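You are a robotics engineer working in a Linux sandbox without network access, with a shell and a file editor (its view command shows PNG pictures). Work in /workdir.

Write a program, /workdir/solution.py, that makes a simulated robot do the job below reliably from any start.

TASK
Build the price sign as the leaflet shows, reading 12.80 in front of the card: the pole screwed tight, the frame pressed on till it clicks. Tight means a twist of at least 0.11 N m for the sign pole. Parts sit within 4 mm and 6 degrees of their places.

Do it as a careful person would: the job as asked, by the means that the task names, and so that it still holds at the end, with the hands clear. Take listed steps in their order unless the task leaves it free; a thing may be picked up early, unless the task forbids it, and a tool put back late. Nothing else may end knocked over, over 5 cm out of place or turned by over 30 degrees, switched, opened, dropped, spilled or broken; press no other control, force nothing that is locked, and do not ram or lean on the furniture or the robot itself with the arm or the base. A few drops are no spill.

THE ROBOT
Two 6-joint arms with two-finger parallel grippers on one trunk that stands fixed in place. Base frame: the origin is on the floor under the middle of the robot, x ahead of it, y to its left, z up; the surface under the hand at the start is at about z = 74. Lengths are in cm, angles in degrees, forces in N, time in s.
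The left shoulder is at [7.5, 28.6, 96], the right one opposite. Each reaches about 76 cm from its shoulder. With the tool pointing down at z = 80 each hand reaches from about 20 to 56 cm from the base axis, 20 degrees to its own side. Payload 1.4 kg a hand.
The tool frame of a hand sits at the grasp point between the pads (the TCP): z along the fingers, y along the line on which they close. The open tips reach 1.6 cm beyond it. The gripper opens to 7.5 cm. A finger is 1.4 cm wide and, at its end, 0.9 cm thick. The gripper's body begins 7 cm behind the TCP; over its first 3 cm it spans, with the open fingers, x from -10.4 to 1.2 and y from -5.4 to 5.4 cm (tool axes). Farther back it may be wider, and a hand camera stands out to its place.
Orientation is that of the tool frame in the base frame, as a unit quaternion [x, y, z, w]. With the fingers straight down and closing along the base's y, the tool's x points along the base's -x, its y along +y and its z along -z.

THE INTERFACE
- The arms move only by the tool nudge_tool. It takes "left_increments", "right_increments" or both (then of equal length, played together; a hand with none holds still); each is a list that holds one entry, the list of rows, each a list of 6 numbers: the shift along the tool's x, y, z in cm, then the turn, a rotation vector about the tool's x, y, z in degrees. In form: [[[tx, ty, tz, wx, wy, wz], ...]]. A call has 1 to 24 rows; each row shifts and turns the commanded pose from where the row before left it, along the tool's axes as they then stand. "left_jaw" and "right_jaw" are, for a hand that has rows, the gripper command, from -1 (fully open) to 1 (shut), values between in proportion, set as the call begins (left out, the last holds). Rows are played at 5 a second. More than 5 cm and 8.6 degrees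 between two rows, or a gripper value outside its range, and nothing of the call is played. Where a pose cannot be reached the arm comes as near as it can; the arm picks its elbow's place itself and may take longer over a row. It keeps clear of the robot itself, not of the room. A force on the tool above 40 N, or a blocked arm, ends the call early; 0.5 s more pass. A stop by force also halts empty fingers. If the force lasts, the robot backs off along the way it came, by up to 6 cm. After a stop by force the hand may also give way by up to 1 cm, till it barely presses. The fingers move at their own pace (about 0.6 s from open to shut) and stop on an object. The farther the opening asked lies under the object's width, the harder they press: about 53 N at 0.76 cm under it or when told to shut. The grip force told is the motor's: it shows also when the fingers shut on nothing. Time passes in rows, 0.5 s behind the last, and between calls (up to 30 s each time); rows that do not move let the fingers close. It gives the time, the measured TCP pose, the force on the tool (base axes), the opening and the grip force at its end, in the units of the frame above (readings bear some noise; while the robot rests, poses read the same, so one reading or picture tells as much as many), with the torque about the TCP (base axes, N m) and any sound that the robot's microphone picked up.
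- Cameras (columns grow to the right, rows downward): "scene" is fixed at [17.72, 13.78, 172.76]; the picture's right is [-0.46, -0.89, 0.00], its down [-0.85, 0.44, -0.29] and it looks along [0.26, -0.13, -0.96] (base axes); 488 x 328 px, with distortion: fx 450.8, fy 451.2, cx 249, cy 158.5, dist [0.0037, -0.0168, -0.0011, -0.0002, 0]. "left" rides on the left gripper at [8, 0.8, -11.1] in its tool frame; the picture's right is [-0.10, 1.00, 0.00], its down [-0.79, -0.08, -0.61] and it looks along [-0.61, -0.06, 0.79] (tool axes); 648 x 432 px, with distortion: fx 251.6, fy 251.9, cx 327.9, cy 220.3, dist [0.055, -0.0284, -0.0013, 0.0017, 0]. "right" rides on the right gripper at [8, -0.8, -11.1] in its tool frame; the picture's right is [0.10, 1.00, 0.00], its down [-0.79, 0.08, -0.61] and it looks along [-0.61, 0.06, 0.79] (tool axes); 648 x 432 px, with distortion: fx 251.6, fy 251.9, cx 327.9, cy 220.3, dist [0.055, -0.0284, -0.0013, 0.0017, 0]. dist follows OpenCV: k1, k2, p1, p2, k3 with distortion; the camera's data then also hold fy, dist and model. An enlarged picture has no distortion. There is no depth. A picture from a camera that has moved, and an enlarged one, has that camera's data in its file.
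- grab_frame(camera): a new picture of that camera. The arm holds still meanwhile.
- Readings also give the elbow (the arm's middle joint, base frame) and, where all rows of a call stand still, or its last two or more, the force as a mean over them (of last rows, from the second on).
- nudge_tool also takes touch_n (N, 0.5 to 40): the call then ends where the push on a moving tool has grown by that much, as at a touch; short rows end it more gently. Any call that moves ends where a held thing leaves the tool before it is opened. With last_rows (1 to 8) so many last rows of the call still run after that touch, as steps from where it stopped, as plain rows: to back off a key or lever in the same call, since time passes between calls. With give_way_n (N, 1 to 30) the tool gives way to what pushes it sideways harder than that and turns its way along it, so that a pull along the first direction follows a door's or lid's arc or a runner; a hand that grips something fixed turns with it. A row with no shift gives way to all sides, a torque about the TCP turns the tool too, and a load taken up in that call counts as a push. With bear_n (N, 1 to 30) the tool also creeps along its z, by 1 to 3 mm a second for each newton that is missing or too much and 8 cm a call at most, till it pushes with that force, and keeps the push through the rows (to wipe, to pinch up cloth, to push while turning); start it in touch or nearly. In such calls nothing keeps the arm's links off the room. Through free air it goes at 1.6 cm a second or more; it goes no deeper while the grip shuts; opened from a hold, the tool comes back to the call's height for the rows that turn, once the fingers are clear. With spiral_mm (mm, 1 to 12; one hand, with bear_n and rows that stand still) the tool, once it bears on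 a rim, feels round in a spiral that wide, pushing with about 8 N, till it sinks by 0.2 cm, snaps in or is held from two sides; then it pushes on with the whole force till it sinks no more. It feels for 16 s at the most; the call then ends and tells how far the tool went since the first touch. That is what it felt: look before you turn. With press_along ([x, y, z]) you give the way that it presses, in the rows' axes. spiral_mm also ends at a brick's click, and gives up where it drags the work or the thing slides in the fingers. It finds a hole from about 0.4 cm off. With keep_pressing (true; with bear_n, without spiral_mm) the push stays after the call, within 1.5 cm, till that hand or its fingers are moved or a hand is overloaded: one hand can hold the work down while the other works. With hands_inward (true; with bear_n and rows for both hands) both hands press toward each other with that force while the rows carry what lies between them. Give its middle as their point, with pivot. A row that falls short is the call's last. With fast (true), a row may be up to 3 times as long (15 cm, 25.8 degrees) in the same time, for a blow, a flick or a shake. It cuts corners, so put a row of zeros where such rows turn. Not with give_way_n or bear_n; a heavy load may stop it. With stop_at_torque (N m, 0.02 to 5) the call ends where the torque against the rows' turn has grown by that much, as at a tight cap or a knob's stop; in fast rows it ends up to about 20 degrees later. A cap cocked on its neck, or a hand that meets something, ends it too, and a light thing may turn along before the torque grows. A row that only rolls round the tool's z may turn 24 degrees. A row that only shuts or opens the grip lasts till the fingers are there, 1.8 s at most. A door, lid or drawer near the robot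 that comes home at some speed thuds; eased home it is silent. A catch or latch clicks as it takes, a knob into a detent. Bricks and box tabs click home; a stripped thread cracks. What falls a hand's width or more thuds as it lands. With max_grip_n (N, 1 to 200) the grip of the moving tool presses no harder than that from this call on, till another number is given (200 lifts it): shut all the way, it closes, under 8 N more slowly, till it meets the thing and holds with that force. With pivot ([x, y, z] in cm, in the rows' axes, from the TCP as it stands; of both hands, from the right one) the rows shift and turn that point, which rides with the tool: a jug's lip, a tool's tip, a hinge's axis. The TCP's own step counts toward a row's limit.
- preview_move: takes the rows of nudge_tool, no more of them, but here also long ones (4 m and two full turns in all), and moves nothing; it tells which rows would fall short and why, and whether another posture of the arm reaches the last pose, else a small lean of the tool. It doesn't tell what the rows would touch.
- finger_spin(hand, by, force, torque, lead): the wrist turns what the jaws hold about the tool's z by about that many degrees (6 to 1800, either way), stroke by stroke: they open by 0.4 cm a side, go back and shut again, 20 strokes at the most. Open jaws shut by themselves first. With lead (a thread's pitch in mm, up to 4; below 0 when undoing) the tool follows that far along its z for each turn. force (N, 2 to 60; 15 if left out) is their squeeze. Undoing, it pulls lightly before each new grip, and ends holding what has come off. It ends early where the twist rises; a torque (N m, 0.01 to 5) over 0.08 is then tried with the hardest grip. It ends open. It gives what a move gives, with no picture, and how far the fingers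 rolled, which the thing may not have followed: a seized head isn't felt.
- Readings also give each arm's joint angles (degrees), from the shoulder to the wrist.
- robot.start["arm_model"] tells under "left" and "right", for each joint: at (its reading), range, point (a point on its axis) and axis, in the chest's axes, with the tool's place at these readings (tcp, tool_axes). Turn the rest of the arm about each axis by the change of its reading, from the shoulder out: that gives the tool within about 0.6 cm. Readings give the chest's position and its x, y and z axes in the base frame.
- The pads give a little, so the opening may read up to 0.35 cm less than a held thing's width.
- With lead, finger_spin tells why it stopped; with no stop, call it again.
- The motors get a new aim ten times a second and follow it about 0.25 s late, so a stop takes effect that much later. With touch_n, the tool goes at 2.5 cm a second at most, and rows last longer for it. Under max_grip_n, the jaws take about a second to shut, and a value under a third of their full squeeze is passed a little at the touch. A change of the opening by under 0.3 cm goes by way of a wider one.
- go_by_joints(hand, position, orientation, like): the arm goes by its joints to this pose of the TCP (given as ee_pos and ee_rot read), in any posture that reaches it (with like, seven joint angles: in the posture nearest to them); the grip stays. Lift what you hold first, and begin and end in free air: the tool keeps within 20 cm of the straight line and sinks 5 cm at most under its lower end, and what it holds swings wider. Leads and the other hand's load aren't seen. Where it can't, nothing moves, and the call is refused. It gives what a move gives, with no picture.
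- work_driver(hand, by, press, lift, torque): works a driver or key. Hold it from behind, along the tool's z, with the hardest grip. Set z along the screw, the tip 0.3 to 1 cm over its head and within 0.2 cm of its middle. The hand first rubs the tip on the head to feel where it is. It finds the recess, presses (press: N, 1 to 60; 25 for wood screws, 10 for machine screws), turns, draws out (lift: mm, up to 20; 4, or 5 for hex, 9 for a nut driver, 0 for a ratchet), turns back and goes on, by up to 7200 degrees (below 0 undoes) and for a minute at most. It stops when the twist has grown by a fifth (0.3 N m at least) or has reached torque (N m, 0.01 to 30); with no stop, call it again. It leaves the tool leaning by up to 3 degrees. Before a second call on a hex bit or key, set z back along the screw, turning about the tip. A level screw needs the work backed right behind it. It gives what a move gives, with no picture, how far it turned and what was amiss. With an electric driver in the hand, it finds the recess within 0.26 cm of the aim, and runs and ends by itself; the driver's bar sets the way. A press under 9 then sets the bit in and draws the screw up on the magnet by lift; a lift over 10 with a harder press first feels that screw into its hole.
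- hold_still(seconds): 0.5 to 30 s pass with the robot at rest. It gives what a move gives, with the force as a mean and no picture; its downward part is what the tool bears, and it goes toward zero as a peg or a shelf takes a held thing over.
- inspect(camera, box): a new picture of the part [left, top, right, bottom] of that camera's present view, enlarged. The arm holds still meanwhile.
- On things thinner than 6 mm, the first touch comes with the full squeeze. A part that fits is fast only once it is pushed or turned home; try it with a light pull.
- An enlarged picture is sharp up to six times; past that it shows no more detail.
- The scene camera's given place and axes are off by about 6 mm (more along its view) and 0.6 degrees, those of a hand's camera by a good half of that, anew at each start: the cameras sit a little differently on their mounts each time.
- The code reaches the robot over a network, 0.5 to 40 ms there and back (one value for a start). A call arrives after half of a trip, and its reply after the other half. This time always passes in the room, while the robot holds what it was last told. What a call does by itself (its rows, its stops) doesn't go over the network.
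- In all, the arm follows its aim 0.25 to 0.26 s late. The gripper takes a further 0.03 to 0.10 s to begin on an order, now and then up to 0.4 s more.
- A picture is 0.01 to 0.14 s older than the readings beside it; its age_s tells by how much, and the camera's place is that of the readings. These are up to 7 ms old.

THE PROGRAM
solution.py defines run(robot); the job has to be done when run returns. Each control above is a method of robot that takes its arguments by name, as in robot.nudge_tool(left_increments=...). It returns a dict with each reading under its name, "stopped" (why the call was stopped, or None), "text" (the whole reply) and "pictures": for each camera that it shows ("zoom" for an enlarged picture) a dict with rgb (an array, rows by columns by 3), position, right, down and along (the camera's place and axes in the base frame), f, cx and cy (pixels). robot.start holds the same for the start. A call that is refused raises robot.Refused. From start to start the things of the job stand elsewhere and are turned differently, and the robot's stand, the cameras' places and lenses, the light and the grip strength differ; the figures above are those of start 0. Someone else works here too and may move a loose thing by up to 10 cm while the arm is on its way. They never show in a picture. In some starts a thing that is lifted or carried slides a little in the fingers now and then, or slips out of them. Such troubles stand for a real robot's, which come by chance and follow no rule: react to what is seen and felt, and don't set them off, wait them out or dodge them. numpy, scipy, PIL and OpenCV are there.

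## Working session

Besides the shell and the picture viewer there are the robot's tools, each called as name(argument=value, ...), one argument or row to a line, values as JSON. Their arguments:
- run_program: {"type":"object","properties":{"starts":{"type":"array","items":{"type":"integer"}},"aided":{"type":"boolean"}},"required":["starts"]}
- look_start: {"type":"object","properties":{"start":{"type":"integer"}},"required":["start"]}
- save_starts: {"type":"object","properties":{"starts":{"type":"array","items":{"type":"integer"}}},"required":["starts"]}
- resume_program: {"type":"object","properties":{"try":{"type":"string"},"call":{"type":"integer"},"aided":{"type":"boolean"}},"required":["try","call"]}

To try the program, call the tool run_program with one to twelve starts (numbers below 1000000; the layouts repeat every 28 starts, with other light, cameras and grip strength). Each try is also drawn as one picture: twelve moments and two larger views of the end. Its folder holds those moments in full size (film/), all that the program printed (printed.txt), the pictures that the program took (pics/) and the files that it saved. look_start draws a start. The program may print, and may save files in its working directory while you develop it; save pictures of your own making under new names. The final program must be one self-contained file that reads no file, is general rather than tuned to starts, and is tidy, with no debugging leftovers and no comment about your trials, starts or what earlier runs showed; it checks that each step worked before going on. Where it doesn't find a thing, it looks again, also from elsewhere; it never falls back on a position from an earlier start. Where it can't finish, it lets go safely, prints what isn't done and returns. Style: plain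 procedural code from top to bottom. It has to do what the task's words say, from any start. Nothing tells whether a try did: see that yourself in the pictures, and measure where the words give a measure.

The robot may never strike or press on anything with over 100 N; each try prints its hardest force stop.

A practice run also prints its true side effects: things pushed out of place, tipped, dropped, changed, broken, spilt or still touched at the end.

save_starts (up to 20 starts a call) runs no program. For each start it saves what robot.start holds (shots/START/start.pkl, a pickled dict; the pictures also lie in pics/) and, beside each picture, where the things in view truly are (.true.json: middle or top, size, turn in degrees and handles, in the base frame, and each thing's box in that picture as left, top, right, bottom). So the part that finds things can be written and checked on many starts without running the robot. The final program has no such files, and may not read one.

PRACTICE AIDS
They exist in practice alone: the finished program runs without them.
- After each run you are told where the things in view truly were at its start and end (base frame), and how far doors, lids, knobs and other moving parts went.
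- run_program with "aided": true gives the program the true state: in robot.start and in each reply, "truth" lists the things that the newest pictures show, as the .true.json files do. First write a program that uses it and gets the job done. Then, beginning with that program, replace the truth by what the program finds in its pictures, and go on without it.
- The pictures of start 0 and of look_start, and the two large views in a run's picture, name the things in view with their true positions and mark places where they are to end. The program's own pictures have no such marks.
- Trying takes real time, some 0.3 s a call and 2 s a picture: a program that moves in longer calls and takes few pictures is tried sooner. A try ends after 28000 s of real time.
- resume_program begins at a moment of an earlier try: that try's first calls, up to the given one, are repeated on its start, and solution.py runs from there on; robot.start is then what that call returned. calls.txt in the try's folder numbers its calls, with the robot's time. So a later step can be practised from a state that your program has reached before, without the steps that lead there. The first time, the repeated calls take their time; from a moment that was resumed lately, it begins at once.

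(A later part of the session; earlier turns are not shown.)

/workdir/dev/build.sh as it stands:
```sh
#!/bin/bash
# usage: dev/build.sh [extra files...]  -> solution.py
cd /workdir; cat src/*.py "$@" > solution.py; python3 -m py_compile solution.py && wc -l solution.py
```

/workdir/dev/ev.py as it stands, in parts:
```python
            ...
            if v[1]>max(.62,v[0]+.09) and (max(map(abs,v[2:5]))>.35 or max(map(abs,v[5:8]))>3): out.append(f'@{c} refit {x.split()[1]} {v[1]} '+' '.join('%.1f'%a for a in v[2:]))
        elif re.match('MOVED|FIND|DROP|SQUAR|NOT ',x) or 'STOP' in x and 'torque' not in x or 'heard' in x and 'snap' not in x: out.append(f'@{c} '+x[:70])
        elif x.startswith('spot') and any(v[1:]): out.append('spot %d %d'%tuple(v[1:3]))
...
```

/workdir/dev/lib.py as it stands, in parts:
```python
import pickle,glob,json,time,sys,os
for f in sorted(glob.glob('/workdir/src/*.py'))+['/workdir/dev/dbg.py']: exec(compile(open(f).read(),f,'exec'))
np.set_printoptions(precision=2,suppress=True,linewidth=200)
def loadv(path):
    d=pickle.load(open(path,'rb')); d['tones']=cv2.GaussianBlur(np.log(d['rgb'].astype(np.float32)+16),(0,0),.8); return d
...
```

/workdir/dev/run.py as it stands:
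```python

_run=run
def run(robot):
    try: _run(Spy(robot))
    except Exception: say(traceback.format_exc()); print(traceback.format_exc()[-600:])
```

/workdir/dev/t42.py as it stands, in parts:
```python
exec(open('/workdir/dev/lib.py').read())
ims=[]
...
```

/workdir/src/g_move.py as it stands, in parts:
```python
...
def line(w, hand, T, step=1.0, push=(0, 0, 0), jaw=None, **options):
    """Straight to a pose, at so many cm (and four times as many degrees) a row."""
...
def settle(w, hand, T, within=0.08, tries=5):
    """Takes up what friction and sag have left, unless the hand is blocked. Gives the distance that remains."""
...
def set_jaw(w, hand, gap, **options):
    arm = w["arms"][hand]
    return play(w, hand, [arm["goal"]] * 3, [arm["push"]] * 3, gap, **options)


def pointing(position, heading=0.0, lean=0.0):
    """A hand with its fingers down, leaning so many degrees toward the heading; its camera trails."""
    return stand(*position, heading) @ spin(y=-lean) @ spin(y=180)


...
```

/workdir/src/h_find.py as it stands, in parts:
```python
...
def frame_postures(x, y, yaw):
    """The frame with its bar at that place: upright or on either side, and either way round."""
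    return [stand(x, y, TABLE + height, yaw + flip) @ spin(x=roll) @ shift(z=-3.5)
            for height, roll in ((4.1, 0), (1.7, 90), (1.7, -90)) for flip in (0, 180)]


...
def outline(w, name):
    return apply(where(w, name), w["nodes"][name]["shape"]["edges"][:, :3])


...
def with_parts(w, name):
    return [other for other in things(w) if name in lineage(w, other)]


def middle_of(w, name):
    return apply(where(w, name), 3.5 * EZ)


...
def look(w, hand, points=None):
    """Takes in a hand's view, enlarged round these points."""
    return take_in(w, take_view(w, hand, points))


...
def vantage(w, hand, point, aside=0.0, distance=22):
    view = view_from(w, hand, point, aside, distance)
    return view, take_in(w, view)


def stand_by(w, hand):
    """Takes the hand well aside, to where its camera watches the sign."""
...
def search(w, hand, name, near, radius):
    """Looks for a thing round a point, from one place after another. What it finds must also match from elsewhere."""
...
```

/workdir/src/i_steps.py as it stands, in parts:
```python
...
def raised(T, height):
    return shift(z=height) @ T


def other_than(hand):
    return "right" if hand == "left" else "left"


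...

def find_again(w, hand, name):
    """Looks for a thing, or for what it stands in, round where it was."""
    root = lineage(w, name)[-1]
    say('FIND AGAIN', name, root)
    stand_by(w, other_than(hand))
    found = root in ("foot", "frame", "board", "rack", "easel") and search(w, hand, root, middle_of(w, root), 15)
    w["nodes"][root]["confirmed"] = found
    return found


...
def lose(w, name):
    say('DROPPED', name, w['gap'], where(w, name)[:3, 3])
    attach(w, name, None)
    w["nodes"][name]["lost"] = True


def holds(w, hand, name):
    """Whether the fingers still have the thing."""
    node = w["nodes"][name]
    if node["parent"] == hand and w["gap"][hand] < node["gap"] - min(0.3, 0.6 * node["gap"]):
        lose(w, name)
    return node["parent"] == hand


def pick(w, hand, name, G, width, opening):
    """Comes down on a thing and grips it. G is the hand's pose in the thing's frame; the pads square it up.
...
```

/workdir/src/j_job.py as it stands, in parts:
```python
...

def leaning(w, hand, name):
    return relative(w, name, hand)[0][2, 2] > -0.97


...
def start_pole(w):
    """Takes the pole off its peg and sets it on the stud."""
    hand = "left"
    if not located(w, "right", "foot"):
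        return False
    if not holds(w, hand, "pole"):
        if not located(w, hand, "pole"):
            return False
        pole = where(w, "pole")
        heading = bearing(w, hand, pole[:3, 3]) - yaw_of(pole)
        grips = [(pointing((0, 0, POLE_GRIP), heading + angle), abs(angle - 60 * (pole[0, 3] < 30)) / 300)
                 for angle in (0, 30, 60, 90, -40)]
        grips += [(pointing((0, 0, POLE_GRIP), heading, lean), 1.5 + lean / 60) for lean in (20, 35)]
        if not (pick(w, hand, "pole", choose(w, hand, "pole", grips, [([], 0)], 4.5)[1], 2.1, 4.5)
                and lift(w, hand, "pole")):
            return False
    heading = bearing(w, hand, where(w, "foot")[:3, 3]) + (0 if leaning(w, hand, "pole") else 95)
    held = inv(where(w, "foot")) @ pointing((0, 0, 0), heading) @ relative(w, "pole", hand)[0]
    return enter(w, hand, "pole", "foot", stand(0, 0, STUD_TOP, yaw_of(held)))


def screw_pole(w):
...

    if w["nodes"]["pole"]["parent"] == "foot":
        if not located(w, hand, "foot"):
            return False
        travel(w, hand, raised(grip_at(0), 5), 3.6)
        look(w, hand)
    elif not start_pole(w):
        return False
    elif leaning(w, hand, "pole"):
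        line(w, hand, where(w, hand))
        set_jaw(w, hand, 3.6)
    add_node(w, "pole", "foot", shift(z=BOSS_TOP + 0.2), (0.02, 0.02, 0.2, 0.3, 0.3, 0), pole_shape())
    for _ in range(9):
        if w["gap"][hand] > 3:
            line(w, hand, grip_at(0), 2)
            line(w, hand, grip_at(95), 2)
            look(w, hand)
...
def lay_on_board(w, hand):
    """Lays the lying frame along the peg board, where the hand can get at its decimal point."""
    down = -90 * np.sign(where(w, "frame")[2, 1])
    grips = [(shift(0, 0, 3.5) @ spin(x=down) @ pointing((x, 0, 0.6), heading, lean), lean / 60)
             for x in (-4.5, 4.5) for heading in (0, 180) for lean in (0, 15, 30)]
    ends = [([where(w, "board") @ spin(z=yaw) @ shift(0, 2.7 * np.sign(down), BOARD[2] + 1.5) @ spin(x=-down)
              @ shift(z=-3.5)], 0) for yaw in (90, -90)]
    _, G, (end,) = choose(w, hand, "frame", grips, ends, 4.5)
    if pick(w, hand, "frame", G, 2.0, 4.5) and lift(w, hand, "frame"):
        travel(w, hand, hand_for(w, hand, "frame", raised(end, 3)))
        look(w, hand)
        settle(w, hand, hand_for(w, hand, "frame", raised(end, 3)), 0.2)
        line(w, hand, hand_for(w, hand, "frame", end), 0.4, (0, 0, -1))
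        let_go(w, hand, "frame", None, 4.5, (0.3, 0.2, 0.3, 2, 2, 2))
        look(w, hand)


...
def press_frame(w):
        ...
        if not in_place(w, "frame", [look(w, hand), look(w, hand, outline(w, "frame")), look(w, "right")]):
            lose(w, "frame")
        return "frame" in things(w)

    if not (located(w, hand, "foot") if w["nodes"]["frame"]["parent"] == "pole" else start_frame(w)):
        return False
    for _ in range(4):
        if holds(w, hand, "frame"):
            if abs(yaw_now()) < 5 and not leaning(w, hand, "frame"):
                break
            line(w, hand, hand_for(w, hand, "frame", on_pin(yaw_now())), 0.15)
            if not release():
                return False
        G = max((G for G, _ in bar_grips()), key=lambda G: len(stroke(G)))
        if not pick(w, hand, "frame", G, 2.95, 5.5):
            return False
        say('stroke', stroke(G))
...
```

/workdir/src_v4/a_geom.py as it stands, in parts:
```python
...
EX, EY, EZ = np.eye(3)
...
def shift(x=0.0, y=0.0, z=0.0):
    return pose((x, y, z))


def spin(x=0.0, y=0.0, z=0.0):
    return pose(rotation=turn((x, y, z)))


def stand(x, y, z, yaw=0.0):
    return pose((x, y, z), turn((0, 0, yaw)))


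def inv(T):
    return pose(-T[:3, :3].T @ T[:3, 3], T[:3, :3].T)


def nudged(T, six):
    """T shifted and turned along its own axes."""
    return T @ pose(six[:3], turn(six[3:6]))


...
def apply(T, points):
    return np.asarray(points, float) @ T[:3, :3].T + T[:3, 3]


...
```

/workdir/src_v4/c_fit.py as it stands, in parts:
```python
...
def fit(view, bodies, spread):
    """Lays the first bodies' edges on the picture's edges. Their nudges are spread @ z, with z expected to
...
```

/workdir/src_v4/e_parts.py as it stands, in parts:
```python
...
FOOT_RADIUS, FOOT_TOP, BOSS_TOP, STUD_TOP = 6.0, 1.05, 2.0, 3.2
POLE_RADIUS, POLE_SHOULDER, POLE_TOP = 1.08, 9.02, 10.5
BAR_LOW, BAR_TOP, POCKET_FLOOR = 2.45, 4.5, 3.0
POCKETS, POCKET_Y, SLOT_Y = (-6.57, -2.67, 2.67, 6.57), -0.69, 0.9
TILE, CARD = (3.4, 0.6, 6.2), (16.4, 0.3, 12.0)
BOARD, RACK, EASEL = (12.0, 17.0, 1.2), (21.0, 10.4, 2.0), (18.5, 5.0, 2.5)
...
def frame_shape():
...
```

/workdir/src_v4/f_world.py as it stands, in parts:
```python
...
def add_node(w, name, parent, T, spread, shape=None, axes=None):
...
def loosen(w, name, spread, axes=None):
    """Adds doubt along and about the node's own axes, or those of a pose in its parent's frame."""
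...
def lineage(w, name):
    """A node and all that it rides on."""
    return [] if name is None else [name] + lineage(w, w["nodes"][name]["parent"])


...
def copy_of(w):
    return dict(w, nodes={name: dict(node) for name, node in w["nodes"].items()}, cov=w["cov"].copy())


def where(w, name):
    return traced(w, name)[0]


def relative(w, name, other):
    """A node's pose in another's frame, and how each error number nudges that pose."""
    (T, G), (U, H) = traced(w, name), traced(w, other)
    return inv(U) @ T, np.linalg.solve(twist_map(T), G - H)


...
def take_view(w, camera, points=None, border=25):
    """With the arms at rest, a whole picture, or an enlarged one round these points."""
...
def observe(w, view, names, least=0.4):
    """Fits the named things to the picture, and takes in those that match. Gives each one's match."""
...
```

View /workdir/runs/038_start120/film.png

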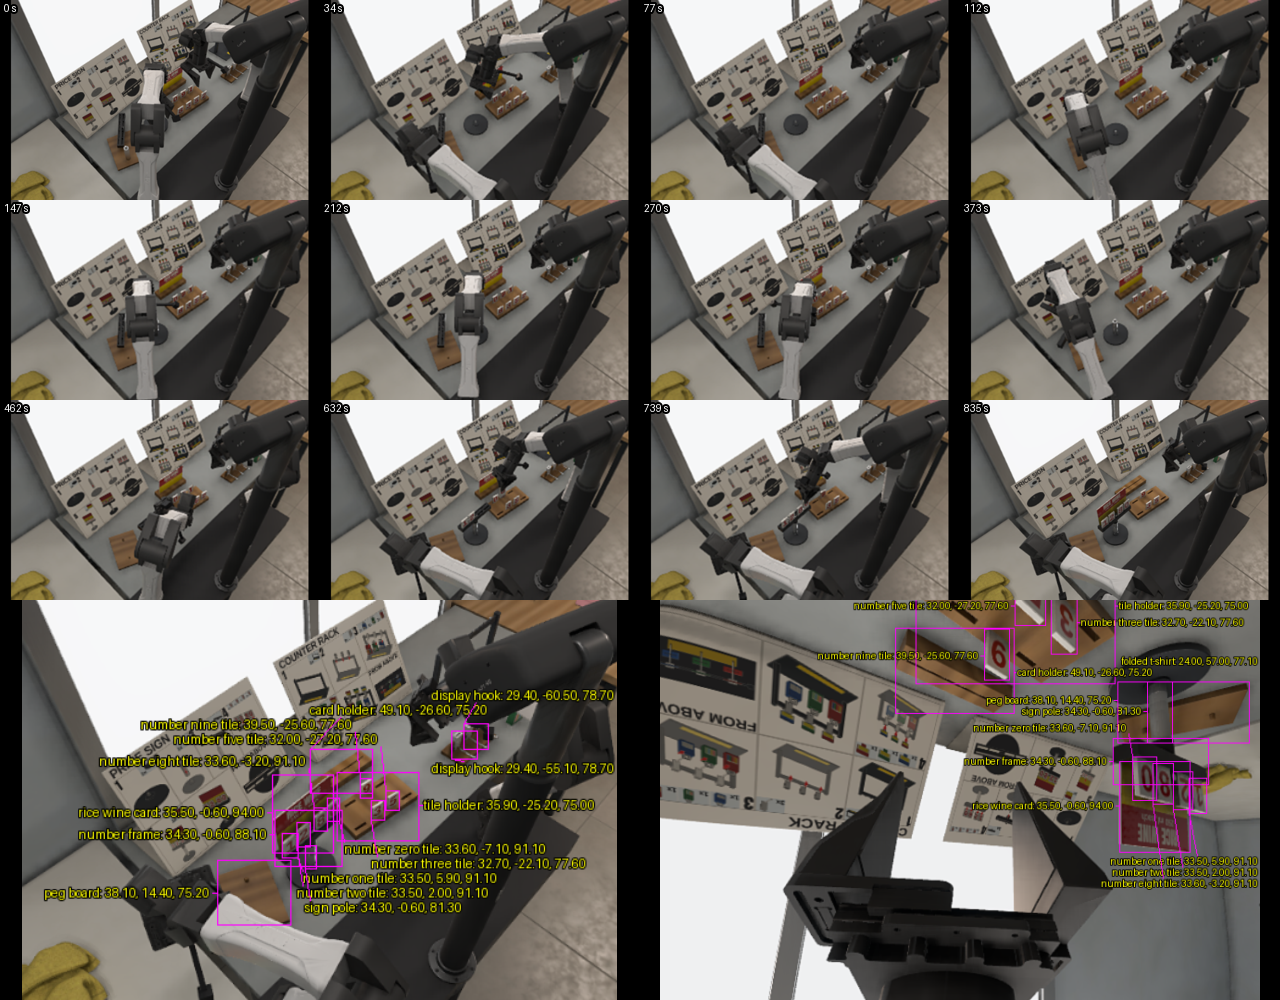

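```bash
cd /workdir && cp -r src src_v5 && python3 - <<'E'
import sys; sys.path.insert(0,'dev'); from ed import sub
sub('i_steps.py','''    """Whether the fingers still have the thing."""
    node = w["nodes"][name]
    if node["parent"] == hand and w["gap"][hand] < node["gap"] - min(0.3, 0.6 * node["gap"]):
        lose(w, name)
    return node["parent"] == hand
''','''    """Whether the fingers still have the thing. Pole and frame may slide till the fingers close on their thin tops."""
    node, gap = w["nodes"][name], w["gap"][hand]
    if node["parent"] == hand and gap < node["gap"] - min(0.3, 0.6 * node["gap"]):
        if gap > 0.3 and name in NECKS:
            neck, down = apply(node["pose"], NECKS[name]), -where(w, hand)[2, :3]
            node.update(gap=gap, pose=shift(*((1.8 - neck @ down) * down - neck[1] * EY)) @ node["pose"])
            loosen(w, name, (0.2, 0.05, 0.4, 2, 3, 1), np.eye(4))
            say('NECK', name, gap)
        else:
            lose(w, name)
    return node["parent"] == hand
''')
sub('e_parts.py','''TILE, CARD = (3.4''','''NECKS = {"pole": (0, 0, POLE_SHOULDER), "frame": (0, POCKET_Y, BAR_TOP)}
TILE, CARD = (3.4''')
sub('i_steps.py','''def find_again(w, hand, name):
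    """Looks for a thing, or for what it stands in, round where it was."""
    root = lineage(w, name)[-1]
    say('FIND AGAIN', name, root)
    stand_by(w, other_than(hand))
    found = root in ("foot", "frame", "board", "rack", "easel") and search(w, hand, root, middle_of(w, root), 15)
    w["nodes"][root]["confirmed"] = found
    return found
''','''def seats_of(w, name):
    """Where a small part can stand by itself: where it came from and where it is to go."""
    home = w["nodes"][name]["home"]
    if name == "pole":
        return [(home["parent"], home["pose"]), ("foot", shift(z=BOSS_TOP + 0.3))]
    x, y = (0, SLOT_Y) if name == "card" else (POCKETS[w["tiles"].index(name)], POCKET_Y)
    return [(home["parent"], home["pose"]), ("frame", shift(x, y, POCKET_FLOOR))]


def search_seats(w, hand, name):
    """Looks whether a part that slipped out has come to stand in one of its seats. Two views must show it there."""
    for parent, T in seats_of(w, name):
        votes = 0
        for aside in (0, -40, 40):
            vantage(w, hand, (where(w, parent) @ T)[:3, 3], aside, 18)
            trial = copy_of(w)
            add_node(trial, name, parent, T, (0.15, 0.1, 0.3, 2, 2, 2), w["nodes"][name]["shape"])
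            share = observe(trial, take_view(w, hand, outline(trial, name)), with_parts(trial, parent)).get(name, 0)
            say('SEAT', name, parent, '%.2f' % share)
            votes += share > 0.55
            if votes == 2:
                w.update(trial)
                return True
    return False


def find_again(w, hand, name):
    """Looks for a thing, or for what it stands in, round where it was."""
    root = lineage(w, name)[-1]
    say('FIND AGAIN', name, root)
    stand_by(w, other_than(hand))
    if root not in ("foot", "frame", "board", "rack", "easel"):
        return search_seats(w, hand, root)
    found = search(w, hand, root, middle_of(w, root), 15)
    w["nodes"][root]["confirmed"] = found
    return found
''')
sub('j_job.py','''def leaning(w, hand, name):
    return relative(w, name, hand)[0][2, 2] > -0.97
''','''def held_square(w, hand, name):
    """Whether the hand has the thing from straight above and by its thick part."""
    return relative(w, name, hand)[0][2, 2] < -0.97 and w["gap"][hand] > 1.6
''')
sub('j_job.py','''(0 if leaning(w, hand, "pole") else 95)''','''(95 if held_square(w, hand, "pole") else 0)''')
sub('j_job.py','''    elif leaning(w, hand, "pole"):''','''    elif not held_square(w, hand, "pole"):''')
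sub('j_job.py','''and not leaning(w, hand, "frame"):''','''and held_square(w, hand, "frame"):''')
sub('j_job.py','''    """Lays the lying frame along the peg board, where the hand can get at its decimal point."""
    down = -90 * np.sign(where(w, "frame")[2, 1])
    grips = [(shift(0, 0, 3.5) @ spin(x=down) @ pointing((x, 0, 0.6), heading, lean), lean / 60)
             for x in (-4.5, 4.5) for heading in (0, 180) for lean in (0, 15, 30)]
''','''    """Lays the fallen frame on its side along the peg board, where the hand can get at its decimal point.
    It is taken by its bar, or by its socket if that points up."""
    down, overturned = -90 * np.sign(where(w, "frame")[2, 1]), where(w, "frame")[2, 2] < -0.4
    if overturned:
        grips = [(shift(0, 0, 1.2) @ spin(x=down) @ pointing((0, 0, 0.5), -down, lean), 0) for lean in (-20, -10, 0, 10)]
    else:
        grips = [(shift(0, 0, 3.5) @ spin(x=down) @ pointing((x, 0, 0.9), heading, lean), lean / 60)
                 for x in (-4.5, 4.5) for heading in (0, 180) for lean in (0, 15, 30)]
''')
sub('j_job.py','''    if pick(w, hand, "frame", G, 2.0, 4.5) and lift''','''    if pick(w, hand, "frame", G, 2.5 if overturned else 2.0, 4.5) and lift''')
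sub('h_find.py','''    """The frame with its bar at that place: upright or on either side, and either way round."""''','''    """The frame with its bar at that place: upright, on either side or overturned, and either way round."""''')
sub('h_find.py','''((4.1, 0), (1.7, 90), (1.7, -90))''','''((4.1, 0), (1.7, 90), (1.7, -90), (1.9, -140))''')
E
cat > /tmp/t.py <<'E'
exec(open('/workdir/dev/lib.py').read().replace("+['/workdir/dev/dbg.py']",""))
def say(*a): print(*a)
_observe=observe
for n in (44,45,47,48,49):
    v=loadv('runs/038_start117/v%03d.pkl'%n)
    sh=frame_shape()
    for yaw in (-125,55):
        T=stand(37.2,19.4,75.9,yaw)@spin(x=-140)@shift(z=-3.5)
        B=[(sh,inv(v['cam'])@T)]
        z,cov,m,am=fit(v,B,np.diag([.9,.9,.9,5,4,4.5]))
        U=nudged(T,np.diag([.9,.9,.9,5,4,4.5])@z)
        print(n,yaw,m,am,apply(U,(0,0,3.5)),U[2,:3])
E
python3 /tmp/t.py
```

```text
44 -125 [0.7] [85.63] [37.57 20.02 75.84] [ 0.02 -0.69 -0.73]
44 55 [0.4] [139.62] [37.76 19.78 75.6 ] [ 0.01 -0.56 -0.83]
45 -125 [0.81] [128.35] [37.84 19.72 75.73] [ 0.   -0.65 -0.76]
45 55 [0.45] [175.2] [37.81 19.61 75.15] [ 0.04 -0.68 -0.73]
47 -125 [0.84] [137.38] [37.83 19.66 75.65] [-0.   -0.64 -0.77]
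47 55 [0.57] [156.21] [37.87 19.63 75.46] [-0.01 -0.48 -0.87]
48 -125 [0.81] [233.78] [37.8  19.69 75.71] [ 0.   -0.66 -0.75]
48 55 [0.52] [238.73] [37.54 19.3  75.79] [ 0.03 -0.69 -0.73]
49 -125 [0.82] [275.5] [37.83 19.69 75.76] [ 0.   -0.64 -0.77]
49 55 [0.45] [282.51] [37.39 19.06 75.95] [-0.   -0.7  -0.72]
```

```bash
cd /workdir && cat > dev/slip.py <<'E'

RNG={}
def rng(w):
    if 'r' not in RNG: RNG['r']=np.random.default_rng(int(abs(w['robot'].start['left_ee_pos'][0]*100)+abs(w['robot'].start['left_force'][1])*1e5)); RNG['seen']=set()
    return RNG['r']
def loosen_jaw(w,hand):
    set_jaw(w,hand,w['gap'][hand]+0.5); set_jaw(w,hand,0); set_jaw(w,hand,0)
SLIP={'pole':.6,'frame':1,'tile':.2,'card':.4,'drop':.6}
def lift(w,hand,name):
    r=rng(w); top=raised(where(w,hand),5); kind=name.split()[0]
    if name not in RNG['seen'] and r.uniform()<SLIP[kind]:
        h={'pole':r.uniform(2.6,4.8),'frame':r.uniform(2.3,3.4),'tile':r.uniform(1,3.5),'card':r.uniform(1,4)}[kind]
        line(w,hand,raised(where(w,hand),h),0.45); settle(w,hand,raised(top,h-5),.2); loosen_jaw(w,hand); say('MOVED inject slip',name,'%.1f'%h,w['gap'][hand])
        if kind=='frame' and r.uniform()<SLIP['drop']:
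            line(w,hand,raised(top,r.uniform(0,3)),0.45); set_jaw(w,hand,3); set_jaw(w,hand,0); set_jaw(w,hand,0); say('MOVED inject drop')
    RNG['seen'].add(name)
    line(w,hand,top,0.45)
    look(w,hand)
    return holds(w,hand,name)
E
sed -i "s/'MOVED|FIND|DROP|SQUAR|NOT '/'MOVED|FIND|DROP|SQUAR|NOT |NECK|SEAT'/" dev/ev.py
dev/build.sh dev/hooks.py dev/slip.py dev/run.py
```

```text
1867 solution.py
```

run_program(
  starts=[117,120,84,88,93,95,100,101,102,104,105,108],
)

```text
start 117: the program ran to its end; ended at 667 s after 539 calls; force stops 0; side effects: none; picture: runs/039_start117/film.png
truly, at the start (base frame, cm): number one tile middle [32.6, -18.6, 77.6], turned -94.0 degrees; number two tile middle [25.3, -20.7, 77.6], turned -94.0 degrees; number eight tile middle [26.4, -5.2, 77.6], turned -94.0 degrees; number zero tile middle [33.4, -8.2, 77.6], turned -94.0 degrees; rice wine card middle [42.5, -12.9, 80.5], turned -103.0 degrees; sign pole middle [24.3, 28.0, 80.4], turned -124.0 degrees; number frame middle [32.1, 22.6, 78.2], turned -125.0 degrees; sign foot middle [33.1, 5.5, 75.6], turned -90.0 degrees; number nine tile middle [33.0, -13.4, 77.6], turned -94.0 degrees; leaflet middle [61.7, -36.5, 87.3], turned -90.0 degrees; display hook middle [24.4, -45.1, 78.7], turned -90.0 degrees; card holder middle [42.6, -12.9, 75.2], turned -103.0 degrees; peg board middle [28.4, 25.2, 75.2], turned -124.0 degrees; number five tile middle [25.6, -15.5, 77.6], turned -94.0 degrees; number three tile middle [26.0, -10.3, 77.6], turned -94.0 degrees; tile holder middle [29.4, -13.2, 75.0], turned -94.0 degrees
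truly, at the end (base frame, cm): number one tile middle [32.4, 12.1, 91.1], turned -90.0 degrees; number two tile middle [32.4, 8.1, 91.1], turned -90.0 degrees; number eight tile middle [32.5, 2.9, 91.1], turned -90.0 degrees; number zero tile middle [32.4, -1.0, 91.1], turned -90.0 degrees; rice wine card middle [33.7, 5.5, 94.0], turned -90.0 degrees; sign pole middle [33.1, 5.5, 81.3], turned -125.0 degrees; number frame middle [33.1, 5.5, 88.1], turned -90.0 degrees; number five tile middle [25.7, -15.5, 77.6], turned -94.0 degrees; number nine tile middle [33.1, -13.4, 77.6], turned -94.0 degrees; display hook middle [24.4, -45.1, 78.7], turned -90.0 degrees; number three tile middle [26.1, -10.3, 77.6], turned -94.0 degrees; peg board middle [28.9, 24.8, 75.2], turned -125.0 degrees; tile holder middle [29.5, -13.2, 75.0], turned -94.0 degrees; card holder middle [42.5, -12.9, 75.2], turned -103.0 degrees; display hook middle [24.4, -50.5, 78.7], turned -90.0 degrees; hook holder middle [26.4, -50.5, 76.8], turned -90.0 degrees
The sign is built.

start 120: the program ran to its end; ended at 771 s after 646 calls; force stops 0; side effects: none; picture: runs/039_start120/film.png
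truly, at the start (base frame, cm): number one tile middle [38.8, -30.8, 77.6], turned -98.0 degrees; number two tile middle [31.3, -32.4, 77.6], turned -98.0 degrees; number eight tile middle [33.5, -16.9, 77.6], turned -98.0 degrees; number zero tile middle [40.2, -20.5, 77.6], turned -98.0 degrees; rice wine card middle [49.0, -26.6, 80.5], turned -94.0 degrees; sign pole middle [33.8, 16.9, 80.4], turned -112.0 degrees; number frame middle [45.3, 10.6, 78.2], turned -43.0 degrees; number five tile middle [32.0, -27.2, 77.6], turned -98.0 degrees; number three tile middle [32.7, -22.1, 77.6], turned -98.0 degrees; number nine tile middle [39.5, -25.6, 77.6], turned -98.0 degrees; tile holder middle [36.0, -25.2, 75.0], turned -98.0 degrees; sign foot middle [38.1, -4.5, 75.6], turned -90.0 degrees; peg board middle [38.5, 15.0, 75.2], turned -112.0 degrees; card holder middle [49.0, -26.6, 75.2], turned -94.0 degrees; display hook middle [29.4, -55.1, 78.7], turned -90.0 degrees; display hook middle [29.4, -60.5, 78.7], turned -90.0 degrees
truly, at the end (base frame, cm): number one tile middle [33.4, 5.7, 91.1], turned -90.0 degrees; number two tile middle [33.4, 1.9, 91.1], turned -89.0 degrees; number eight tile middle [33.5, -3.4, 91.1], turned -89.0 degrees; number zero tile middle [33.5, -7.3, 91.1], turned -89.0 degrees; rice wine card middle [35.1, -0.8, 94.0], turned -89.0 degrees; sign pole middle [34.2, -0.8, 81.3], turned -69.0 degrees; number frame middle [34.2, -0.8, 88.1], turned -89.0 degrees; number five tile middle [32.0, -27.3, 77.6], turned -98.0 degrees; number nine tile middle [39.5, -25.7, 77.6], turned -98.0 degrees; number three tile middle [32.7, -22.1, 77.6], turned -98.0 degrees; tile holder middle [35.9, -25.2, 75.0], turned -98.0 degrees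; display hook middle [29.4, -55.1, 78.7], turned -90.0 degrees; peg board middle [38.4, 15.0, 75.2], turned -112.0 degrees; card holder middle [49.0, -26.6, 75.2], turned -94.0 degrees; folded t-shirt middle [24.0, 57.0, 77.1], turned -89.0 degrees; display hook middle [29.4, -60.5, 78.7], turned -90.0 degrees
The sign is built.

start 84: the program ran to its end; ended at 809 s after 642 calls; force stops 0; side effects: none; picture: runs/039_start84/film.png
truly, at the start (base frame, cm): number one tile middle [40.9, -19.6, 77.6], turned -94.0 degrees; number two tile middle [33.6, -21.7, 77.6], turned -94.0 degrees; number eight tile middle [34.7, -6.1, 77.6], turned -94.0 degrees; number zero tile middle [41.7, -9.3, 77.6], turned -94.0 degrees; rice wine card middle [48.8, -16.7, 80.5], turned -94.0 degrees; sign pole middle [35.7, 26.3, 80.4], turned -87.0 degrees; number frame middle [50.5, 27.6, 77.0], turned 111.0 degrees; number five tile middle [33.9, -16.5, 77.6], turned -94.0 degrees; number three tile middle [34.3, -11.3, 77.6], turned -94.0 degrees; number nine tile middle [41.3, -14.4, 77.6], turned -94.0 degrees; tile holder middle [37.7, -14.2, 75.0], turned -94.0 degrees; card holder middle [48.9, -16.7, 75.2], turned -94.0 degrees; sign foot middle [43.1, 5.5, 75.6], turned -90.0 degrees; peg board middle [40.7, 26.6, 75.2], turned -87.0 degrees; display hook middle [34.4, -45.1, 78.7], turned -90.0 degrees; display hook middle [34.4, -50.5, 78.7], turned -90.0 degrees
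truly, at the end (base frame, cm): number one tile middle [42.2, 12.1, 91.1], turned -89.0 degrees; number two tile middle [42.3, 8.1, 91.1], turned -89.0 degrees; number eight tile middle [42.4, 2.9, 91.1], turned -89.0 degrees; number zero tile middle [42.5, -1.0, 91.1], turned -89.0 degrees; rice wine card middle [44.1, 5.5, 94.0], turned -89.0 degrees; sign pole middle [43.1, 5.5, 81.3], turned -43.0 degrees; number frame middle [43.1, 5.5, 88.1], turned -89.0 degrees; number five tile middle [33.9, -16.5, 77.6], turned -94.0 degrees; number nine tile middle [41.2, -14.4, 77.6], turned -94.0 degrees; number three tile middle [34.2, -11.3, 77.6], turned -94.0 degrees; display hook middle [34.4, -45.1, 78.7], turned -90.0 degrees; peg board middle [40.4, 26.6, 75.2], turned -87.0 degrees; tile holder middle [37.6, -14.2, 75.0], turned -94.0 degrees; card holder middle [48.8, -16.7, 75.2], turned -94.0 degrees; display hook middle [34.4, -50.5, 78.7], turned -90.0 degrees; hook holder middle [36.4, -50.5, 76.8], turned -90.0 degrees
The sign is built.

start 88: the program ran to its end; ended at 210 s after 182 calls; force stops 0; side effects: none; picture: runs/039_start88/film.png
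truly, at the start (base frame, cm): number one tile middle [42.3, -19.8, 77.6], turned -84.0 degrees; number two tile middle [35.4, -23.2, 77.6], turned -84.0 degrees; number eight tile middle [33.8, -7.7, 77.6], turned -84.0 degrees; number zero tile middle [41.2, -9.5, 77.6], turned -84.0 degrees; rice wine card middle [48.9, -14.2, 80.5], turned -89.0 degrees; sign pole middle [30.4, 31.8, 80.4], turned -96.0 degrees; number frame middle [39.8, 30.8, 78.2], turned -96.0 degrees; display hook middle [29.4, -45.5, 78.7], turned -90.0 degrees; display hook middle [29.4, -50.9, 78.7], turned -90.0 degrees; display hook middle [29.4, -40.1, 78.7], turned -90.0 degrees; hook holder middle [31.4, -45.5, 76.8], turned -90.0 degrees; chalk box middle [27.6, -63.5, 79.3], turned -95.0 degrees; sign foot middle [38.1, 10.5, 75.6], turned -90.0 degrees; peg board middle [35.3, 31.3, 75.2], turned -96.0 degrees; paper clip box middle [28.6, -72.5, 78.4], turned -87.0 degrees; counter rack middle [46.9, -65.5, 83.5], turned -90.0 degrees
truly, at the end (base frame, cm): number one tile middle [42.3, -19.8, 77.6], turned -84.0 degrees; number two tile middle [35.4, -23.2, 77.6], turned -84.0 degrees; number eight tile middle [33.8, -7.7, 77.6], turned -84.0 degrees; number zero tile middle [41.2, -9.5, 77.6], turned -84.0 degrees; rice wine card middle [48.9, -14.2, 80.5], turned -89.0 degrees; sign pole middle [33.4, 32.1, 80.3], turned -88.0 degrees; number frame middle [39.8, 30.8, 78.2], turned -96.0 degrees; number five tile middle [34.9, -18.0, 77.6], turned -84.0 degrees; number three tile middle [34.3, -12.9, 77.6], turned -84.0 degrees; number nine tile middle [41.7, -14.7, 77.6], turned -84.0 degrees; tile holder middle [38.2, -15.1, 75.0], turned -84.0 degrees; display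 hook middle [29.4, -40.1, 78.7], turned -90.0 degrees; peg board middle [35.3, 31.3, 75.2], turned -96.0 degrees; display hook middle [29.4, -45.5, 78.7], turned -90.0 degrees; card holder middle [49.0, -14.2, 75.2], turned -89.0 degrees; hook holder middle [31.4, -45.5, 76.8], turned -90.0 degrees
Not done: pole, frame, tile 1, tile 2, tile 8, tile 0, card, final check

start 93: the program ran to its end; ended at 863 s after 704 calls; force stops 0; side effects: none; picture: runs/039_start93/film.png
truly, at the start (base frame, cm): number one tile middle [38.5, -17.9, 77.6], turned -96.0 degrees; number two tile middle [31.1, -19.6, 77.6], turned -96.0 degrees; number eight tile middle [32.8, -4.1, 77.6], turned -96.0 degrees; number zero tile middle [39.7, -7.5, 77.6], turned -96.0 degrees; rice wine card middle [47.1, -8.2, 80.5], turned -93.0 degrees; sign pole middle [36.4, 31.8, 80.4], turned -104.0 degrees; number frame middle [45.6, 29.5, 78.2], turned -104.0 degrees; display hook middle [29.4, -45.5, 78.7], turned -90.0 degrees; display hook middle [29.4, -40.1, 78.7], turned -90.0 degrees; display hook middle [29.4, -50.9, 78.7], turned -90.0 degrees; hook holder middle [31.4, -45.5, 76.8], turned -90.0 degrees; chalk box middle [27.6, -63.5, 79.3], turned -95.0 degrees; sign foot middle [38.1, 10.5, 75.6], turned -90.0 degrees; number three tile middle [32.2, -9.3, 77.6], turned -96.0 degrees; peg board middle [41.2, 30.6, 75.2], turned -104.0 degrees; paper clip box middle [28.6, -72.5, 78.4], turned -87.0 degrees
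truly, at the end (base frame, cm): number one tile middle [37.0, 18.9, 91.1], turned -90.0 degrees; number two tile middle [37.1, 15.1, 91.1], turned -90.0 degrees; number eight tile middle [37.0, 9.7, 91.1], turned -90.0 degrees; number zero tile middle [37.1, 5.8, 91.1], turned -90.0 degrees; rice wine card middle [39.0, 12.4, 94.0], turned -90.0 degrees; sign pole middle [37.7, 12.4, 81.3], turned -142.0 degrees; number frame middle [37.7, 12.4, 88.1], turned -90.0 degrees; number five tile middle [31.6, -14.5, 77.6], turned -96.0 degrees; number nine tile middle [39.0, -12.7, 77.6], turned -96.0 degrees; number three tile middle [32.1, -9.3, 77.6], turned -96.0 degrees; tile holder middle [35.4, -12.3, 75.0], turned -96.0 degrees; display hook middle [29.4, -40.1, 78.7], turned -90.0 degrees; peg board middle [41.6, 30.4, 75.2], turned -104.0 degrees; card holder middle [47.1, -8.2, 75.2], turned -93.0 degrees; display hook middle [29.4, -45.5, 78.7], turned -90.0 degrees; hook holder middle [31.4, -45.5, 76.8], turned -90.0 degrees
The sign is built.

start 95: the program ran to its end; ended at 252 s after 207 calls; force stops 0; side effects: none; picture: runs/039_start95/film.png
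truly, at the start (base frame, cm): number one tile middle [38.4, -12.0, 77.6], turned -66.0 degrees; number two tile middle [33.0, -17.4, 77.6], turned -66.0 degrees; number eight tile middle [26.5, -3.1, 77.6], turned -66.0 degrees; number zero tile middle [34.2, -2.6, 77.6], turned -66.0 degrees; rice wine card middle [47.7, -16.4, 80.5], turned -86.0 degrees; sign pole middle [37.6, 26.9, 80.4], turned -85.0 degrees; number frame middle [50.3, 28.6, 78.2], turned -96.0 degrees; display hook middle [29.4, -45.5, 78.7], turned -90.0 degrees; display hook middle [29.4, -40.1, 78.7], turned -90.0 degrees; display hook middle [29.4, -50.9, 78.7], turned -90.0 degrees; hook holder middle [31.4, -45.5, 76.8], turned -90.0 degrees; sign foot middle [38.1, 10.5, 75.6], turned -90.0 degrees; chalk box middle [27.6, -63.5, 79.3], turned -95.0 degrees; number nine tile middle [36.3, -7.3, 77.6], turned -66.0 degrees; number three tile middle [28.7, -7.9, 77.6], turned -66.0 degrees; peg board middle [42.6, 27.4, 75.2], turned -85.0 degrees
truly, at the end (base frame, cm): number one tile middle [38.4, -12.0, 77.6], turned -66.0 degrees; number two tile middle [33.0, -17.4, 77.6], turned -66.0 degrees; number eight tile middle [26.5, -3.1, 77.6], turned -66.0 degrees; number zero tile middle [34.2, -2.6, 77.6], turned -66.0 degrees; rice wine card middle [47.7, -16.4, 80.5], turned -86.0 degrees; sign pole middle [40.1, 44.0, 74.4], turned 90.0 degrees; number frame middle [55.1, 28.8, 75.5], turned -91.0 degrees; number five tile middle [30.8, -12.6, 77.6], turned -66.0 degrees; number three tile middle [28.7, -7.9, 77.6], turned -66.0 degrees; number nine tile middle [36.3, -7.3, 77.6], turned -66.0 degrees; display hook middle [29.4, -40.1, 78.7], turned -90.0 degrees; tile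 holder middle [33.0, -8.8, 75.0], turned -66.0 degrees; card holder middle [47.8, -16.4, 75.2], turned -86.0 degrees; peg board middle [42.6, 27.4, 75.2], turned -85.0 degrees; hook holder middle [31.4, -45.5, 76.8], turned -90.0 degrees; folded t-shirt middle [24.0, 72.0, 77.1], turned -89.0 degrees
Not done: pole, frame, tile 1, tile 2, tile 8, tile 0, card, final check

start 100: the program ran to its end; ended at 251 s after 198 calls; force stops 0; side effects: none; picture: runs/039_start100/film.png
truly, at the start (base frame, cm): number one tile middle [37.7, -12.5, 77.6], turned -113.0 degrees; number two tile middle [30.1, -12.1, 77.6], turned -113.0 degrees; number eight tile middle [36.1, 2.2, 77.6], turned -113.0 degrees; number zero tile middle [41.7, -3.0, 77.6], turned -113.0 degrees; rice wine card middle [55.0, -1.2, 80.5], turned -90.0 degrees; sign pole middle [39.9, 35.8, 80.4], turned -71.0 degrees; number frame middle [48.9, 38.9, 78.2], turned -71.0 degrees; number five tile middle [32.1, -7.3, 77.6], turned -113.0 degrees; number three tile middle [34.1, -2.5, 77.6], turned -113.0 degrees; number nine tile middle [39.7, -7.7, 77.6], turned -113.0 degrees; tile holder middle [36.4, -6.3, 75.0], turned -113.0 degrees; sign foot middle [43.1, 15.5, 75.6], turned -90.0 degrees; display hook middle [34.4, -35.1, 78.7], turned -90.0 degrees; card holder middle [55.0, -1.2, 75.2], turned -90.0 degrees; peg board middle [44.6, 37.4, 75.2], turned -71.0 degrees; display hook middle [34.4, -40.5, 78.7], turned -90.0 degrees
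truly, at the end (base frame, cm): number one tile middle [37.7, -12.5, 77.6], turned -113.0 degrees; number two tile middle [30.1, -12.1, 77.6], turned -113.0 degrees; number eight tile middle [36.1, 2.2, 77.6], turned -113.0 degrees; number zero tile middle [41.7, -3.0, 77.6], turned -113.0 degrees; rice wine card middle [55.0, -1.2, 80.5], turned -90.0 degrees; sign pole middle [42.8, 36.3, 80.4], turned -73.0 degrees; number frame middle [48.8, 38.9, 78.2], turned -71.0 degrees; number five tile middle [32.1, -7.3, 77.6], turned -113.0 degrees; number nine tile middle [39.7, -7.7, 77.6], turned -113.0 degrees; number three tile middle [34.1, -2.5, 77.6], turned -113.0 degrees; tile holder middle [36.4, -6.3, 75.0], turned -113.0 degrees; display hook middle [34.4, -35.1, 78.7], turned -90.0 degrees; peg board middle [44.6, 37.4, 75.2], turned -71.0 degrees; display hook middle [34.4, -40.5, 78.7], turned -90.0 degrees; hook holder middle [36.4, -40.5, 76.8], turned -90.0 degrees; folded t-shirt middle [29.0, 77.0, 77.1], turned -89.0 degrees
Not done: pole, frame, tile 1, tile 2, tile 8, tile 0, card, final check

start 101: the program ran to its end; ended at 1038 s after 912 calls; force stops 0; side effects: none; picture: runs/039_start101/film.png
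truly, at the start (base frame, cm): number one tile middle [32.1, -28.6, 77.6], turned -100.0 degrees; number two tile middle [24.6, -29.9, 77.6], turned -100.0 degrees; number eight tile middle [27.4, -14.5, 77.6], turned -100.0 degrees; number zero tile middle [34.0, -18.4, 77.6], turned -100.0 degrees; rice wine card middle [43.3, -26.2, 80.5], turned -82.0 degrees; sign pole middle [23.7, 19.9, 80.4], turned -76.0 degrees; number frame middle [34.5, 23.7, 78.2], turned 151.0 degrees; number nine tile middle [33.1, -23.5, 77.6], turned -100.0 degrees; card holder middle [43.4, -26.2, 75.2], turned -82.0 degrees; number five tile middle [25.5, -24.8, 77.6], turned -100.0 degrees; number three tile middle [26.4, -19.6, 77.6], turned -100.0 degrees; sign foot middle [33.1, 0.5, 75.6], turned -90.0 degrees; tile holder middle [29.5, -22.8, 75.0], turned -100.0 degrees; peg board middle [28.6, 21.1, 75.2], turned -76.0 degrees; display hook middle [24.4, -50.1, 78.7], turned -90.0 degrees; leaflet middle [61.7, -41.5, 87.3], turned -90.0 degrees
truly, at the end (base frame, cm): number one tile middle [32.4, 7.0, 91.1], turned -90.0 degrees; number two tile middle [32.4, 3.2, 91.1], turned -91.0 degrees; number eight tile middle [32.4, -2.1, 91.1], turned -90.0 degrees; number zero tile middle [32.5, -6.1, 91.1], turned -90.0 degrees; rice wine card middle [34.0, 0.5, 94.0], turned -90.0 degrees; sign pole middle [33.1, 0.5, 81.3], turned 178.0 degrees; number frame middle [33.1, 0.5, 88.1], turned -90.0 degrees; number nine tile middle [33.1, -23.5, 77.6], turned -100.0 degrees; number five tile middle [25.5, -24.8, 77.6], turned -100.0 degrees; number three tile middle [26.4, -19.7, 77.6], turned -100.0 degrees; tile holder middle [29.5, -22.8, 75.0], turned -100.0 degrees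; peg board middle [28.6, 21.1, 75.2], turned -76.0 degrees; display hook middle [24.4, -50.1, 78.7], turned -90.0 degrees; card holder middle [43.4, -26.2, 75.2], turned -82.0 degrees; display hook middle [24.4, -55.5, 78.7], turned -90.0 degrees; hook holder middle [26.4, -55.5, 76.8], turned -90.0 degrees
The sign is built.

start 102: the program ran to its end; ended at 881 s after 694 calls; force stops 0; side effects: none; picture: runs/039_start102/film.png
truly, at the start (base frame, cm): number one tile middle [48.4, -10.0, 77.6], turned -91.0 degrees; number two tile middle [41.1, -12.4, 77.6], turned -91.0 degrees; number eight tile middle [41.5, 3.2, 77.6], turned -91.0 degrees; number zero tile middle [48.6, 0.4, 77.6], turned -91.0 degrees; rice wine card middle [61.1, -11.7, 80.5], turned -108.0 degrees; sign pole middle [51.2, 36.8, 80.4], turned -119.0 degrees; number frame middle [59.5, 32.2, 78.2], turned -119.0 degrees; display hook middle [44.4, -45.9, 78.7], turned -90.0 degrees; display hook middle [44.4, -40.5, 78.7], turned -90.0 degrees; display hook middle [44.4, -35.1, 78.7], turned -90.0 degrees; chalk box middle [42.6, -58.5, 79.3], turned -95.0 degrees; hook holder middle [46.4, -40.5, 76.8], turned -90.0 degrees; folded t-shirt middle [39.0, 77.0, 77.1], turned -89.0 degrees; paper clip box middle [43.6, -67.5, 78.4], turned -87.0 degrees; folded t-shirt middle [40.0, 77.5, 75.0], turned -91.0 degrees; peg board middle [55.6, 34.4, 75.2], turned -119.0 degrees
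truly, at the end (base frame, cm): number one tile middle [35.9, 26.1, 91.1], turned -90.0 degrees; number two tile middle [35.9, 22.3, 91.1], turned -90.0 degrees; number eight tile middle [36.0, 17.0, 91.1], turned -89.0 degrees; number zero tile middle [36.0, 13.1, 91.1], turned -90.0 degrees; rice wine card middle [37.5, 19.6, 94.0], turned -90.0 degrees; sign pole middle [36.7, 19.7, 81.3], turned -140.0 degrees; number frame middle [36.7, 19.7, 88.1], turned -90.0 degrees; number five tile middle [41.2, -7.2, 77.6], turned -91.0 degrees; number three tile middle [41.3, -2.1, 77.6], turned -91.0 degrees; number nine tile middle [48.4, -4.8, 77.6], turned -91.0 degrees; tile holder middle [44.8, -4.7, 75.0], turned -91.0 degrees; folded t-shirt middle [39.0, 77.0, 77.1], turned -89.0 degrees; display hook middle [44.4, -35.1, 78.7], turned -90.0 degrees; folded t-shirt middle [40.0, 77.5, 75.0], turned -91.0 degrees; display hook middle [44.4, -40.5, 78.7], turned -90.0 degrees; peg board middle [55.4, 34.4, 75.2], turned -120.0 degrees
The sign is built.

start 104: the program ran to its end; ended at 730 s after 572 calls; force stops 0; side effects: none; picture: runs/039_start104/film.png
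truly, at the start (base frame, cm): number one tile middle [47.9, -23.9, 77.6], turned -84.0 degrees; number two tile middle [41.0, -27.2, 77.6], turned -84.0 degrees; number eight tile middle [39.4, -11.7, 77.6], turned -84.0 degrees; number zero tile middle [46.8, -13.5, 77.6], turned -84.0 degrees; rice wine card middle [54.3, -12.6, 80.5], turned -91.0 degrees; sign pole middle [44.0, 27.0, 80.4], turned -121.0 degrees; number frame middle [52.1, 22.1, 78.2], turned -121.0 degrees; display hook middle [39.4, -50.5, 78.7], turned -90.0 degrees; display hook middle [39.4, -45.1, 78.7], turned -90.0 degrees; display hook middle [39.5, -55.9, 78.7], turned -90.0 degrees; hook holder middle [41.4, -50.5, 76.8], turned -90.0 degrees; folded t-shirt middle [34.0, 67.0, 77.1], turned -89.0 degrees; chalk box middle [37.6, -68.5, 79.3], turned -95.0 degrees; folded t-shirt middle [35.0, 67.4, 75.0], turned -91.0 degrees; peg board middle [48.2, 24.4, 75.2], turned -121.0 degrees; number five tile middle [40.5, -22.0, 77.6], turned -84.0 degrees
truly, at the end (base frame, cm): number one tile middle [40.1, 12.0, 91.1], turned -90.0 degrees; number two tile middle [40.1, 8.2, 91.1], turned -90.0 degrees; number eight tile middle [40.1, 2.9, 91.1], turned -90.0 degrees; number zero tile middle [40.1, -1.0, 91.1], turned -90.0 degrees; rice wine card middle [46.0, 0.5, 75.4], turned -149.0 degrees; sign pole middle [40.8, 5.5, 81.3], turned -58.0 degrees; number frame middle [40.8, 5.5, 88.1], turned -90.0 degrees; number five tile middle [40.4, -22.1, 77.6], turned -83.0 degrees; number three tile middle [39.8, -16.9, 77.6], turned -84.0 degrees; number nine tile middle [47.3, -18.7, 77.6], turned -84.0 degrees; tile holder middle [43.7, -19.1, 75.0], turned -84.0 degrees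; display hook middle [39.4, -45.1, 78.7], turned -90.0 degrees; display hook middle [39.4, -50.5, 78.7], turned -90.0 degrees; peg board middle [48.8, 24.1, 75.2], turned -122.0 degrees; hook holder middle [41.4, -50.5, 76.8], turned -90.0 degrees; card holder middle [53.5, -12.7, 75.2], turned -88.0 degrees
Not done: final check

start 105: the program ran to its end; ended at 461 s after 320 calls; force stops 0; side effects: none; picture: runs/039_start105/film.png
truly, at the start (base frame, cm): number one tile middle [29.8, -25.3, 77.6], turned -95.0 degrees; number two tile middle [22.4, -27.3, 77.6], turned -95.0 degrees; number eight tile middle [23.6, -11.8, 77.6], turned -95.0 degrees; number zero tile middle [30.6, -14.9, 77.6], turned -95.0 degrees; rice wine card middle [42.9, -20.4, 80.5], turned -102.0 degrees; sign pole middle [22.2, 17.4, 80.4], turned -90.0 degrees; number frame middle [31.7, 17.4, 78.2], turned -90.0 degrees; number nine tile middle [30.2, -20.1, 77.6], turned -95.0 degrees; sign foot middle [33.1, 0.5, 75.6], turned -90.0 degrees; number five tile middle [22.8, -22.2, 77.6], turned -95.0 degrees; number three tile middle [23.2, -17.0, 77.6], turned -95.0 degrees; tile holder middle [26.6, -19.8, 75.0], turned -95.0 degrees; peg board middle [27.2, 17.4, 75.2], turned -90.0 degrees; card holder middle [43.0, -20.4, 75.2], turned -102.0 degrees; leaflet middle [60.4, 5.9, 87.3], turned -93.0 degrees; display hook middle [24.4, -50.1, 78.7], turned -90.0 degrees
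truly, at the end (base frame, cm): number one tile middle [29.8, -25.3, 77.6], turned -95.0 degrees; number two tile middle [22.4, -27.3, 77.6], turned -95.0 degrees; number eight tile middle [23.6, -11.8, 77.6], turned -95.0 degrees; number zero tile middle [30.6, -14.9, 77.6], turned -95.0 degrees; rice wine card middle [42.9, -20.4, 80.5], turned -102.0 degrees; sign pole middle [33.1, 0.5, 81.3], turned 37.0 degrees; number frame middle [27.3, 15.7, 76.7], turned 3.0 degrees; number nine tile middle [30.2, -20.1, 77.6], turned -95.0 degrees; number five tile middle [22.8, -22.2, 77.6], turned -95.0 degrees; tile holder middle [26.6, -19.8, 75.0], turned -95.0 degrees; number three tile middle [23.2, -17.0, 77.6], turned -95.0 degrees; card holder middle [43.0, -20.4, 75.2], turned -102.0 degrees; peg board middle [27.3, 17.1, 75.2], turned -88.0 degrees; display hook middle [24.4, -55.5, 78.7], turned -90.0 degrees; hook holder middle [26.4, -55.5, 76.8], turned -90.0 degrees; display hook middle [24.4, -60.9, 78.7], turned -90.0 degrees
Not done: frame, tile 1, tile 2, tile 8, tile 0, card, final check

start 108: the program ran to its end; ended at 654 s after 554 calls; force stops 0; side effects: none; picture: runs/039_start108/film.png
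truly, at the start (base frame, cm): number one tile middle [31.5, -21.1, 77.6], turned -85.0 degrees; number two tile middle [24.5, -24.2, 77.6], turned -85.0 degrees; number eight tile middle [23.2, -8.7, 77.6], turned -85.0 degrees; number zero tile middle [30.6, -10.7, 77.6], turned -85.0 degrees; rice wine card middle [41.6, -16.5, 80.5], turned -97.0 degrees; sign pole middle [21.8, 24.0, 80.4], turned -88.0 degrees; number frame middle [33.6, 25.8, 78.2], turned -52.0 degrees; number nine tile middle [31.0, -15.9, 77.6], turned -85.0 degrees; number three tile middle [23.6, -13.9, 77.6], turned -85.0 degrees; number five tile middle [24.1, -19.1, 77.6], turned -85.0 degrees; tile holder middle [27.4, -16.2, 75.0], turned -85.0 degrees; card holder middle [41.7, -16.5, 75.2], turned -97.0 degrees; sign foot middle [33.1, 5.5, 75.6], turned -90.0 degrees; peg board middle [26.8, 24.2, 75.2], turned -88.0 degrees; display hook middle [24.4, -45.1, 78.7], turned -90.0 degrees; leaflet middle [59.7, 12.8, 87.3], turned -96.0 degrees
truly, at the end (base frame, cm): number one tile middle [32.3, 12.0, 91.1], turned -89.0 degrees; number two tile middle [32.3, 8.1, 91.1], turned -90.0 degrees; number eight tile middle [32.4, 2.9, 91.1], turned -90.0 degrees; number zero tile middle [32.4, -1.0, 91.1], turned -89.0 degrees; rice wine card middle [34.3, 5.5, 94.0], turned -89.0 degrees; sign pole middle [33.0, 5.5, 81.3], turned -102.0 degrees; number frame middle [33.0, 5.5, 88.1], turned -89.0 degrees; number five tile middle [24.0, -19.1, 77.6], turned -85.0 degrees; number nine tile middle [31.0, -15.9, 77.6], turned -85.0 degrees; number three tile middle [23.6, -13.9, 77.6], turned -85.0 degrees; tile holder middle [27.4, -16.2, 75.0], turned -85.0 degrees; display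 hook middle [24.4, -45.1, 78.7], turned -90.0 degrees; card holder middle [41.6, -16.5, 75.2], turned -97.0 degrees; peg board middle [26.8, 24.2, 75.2], turned -88.0 degrees; display hook middle [24.4, -50.5, 78.7], turned -90.0 degrees; hook holder middle [26.4, -50.5, 76.8], turned -90.0 degrees
The sign is built.
```

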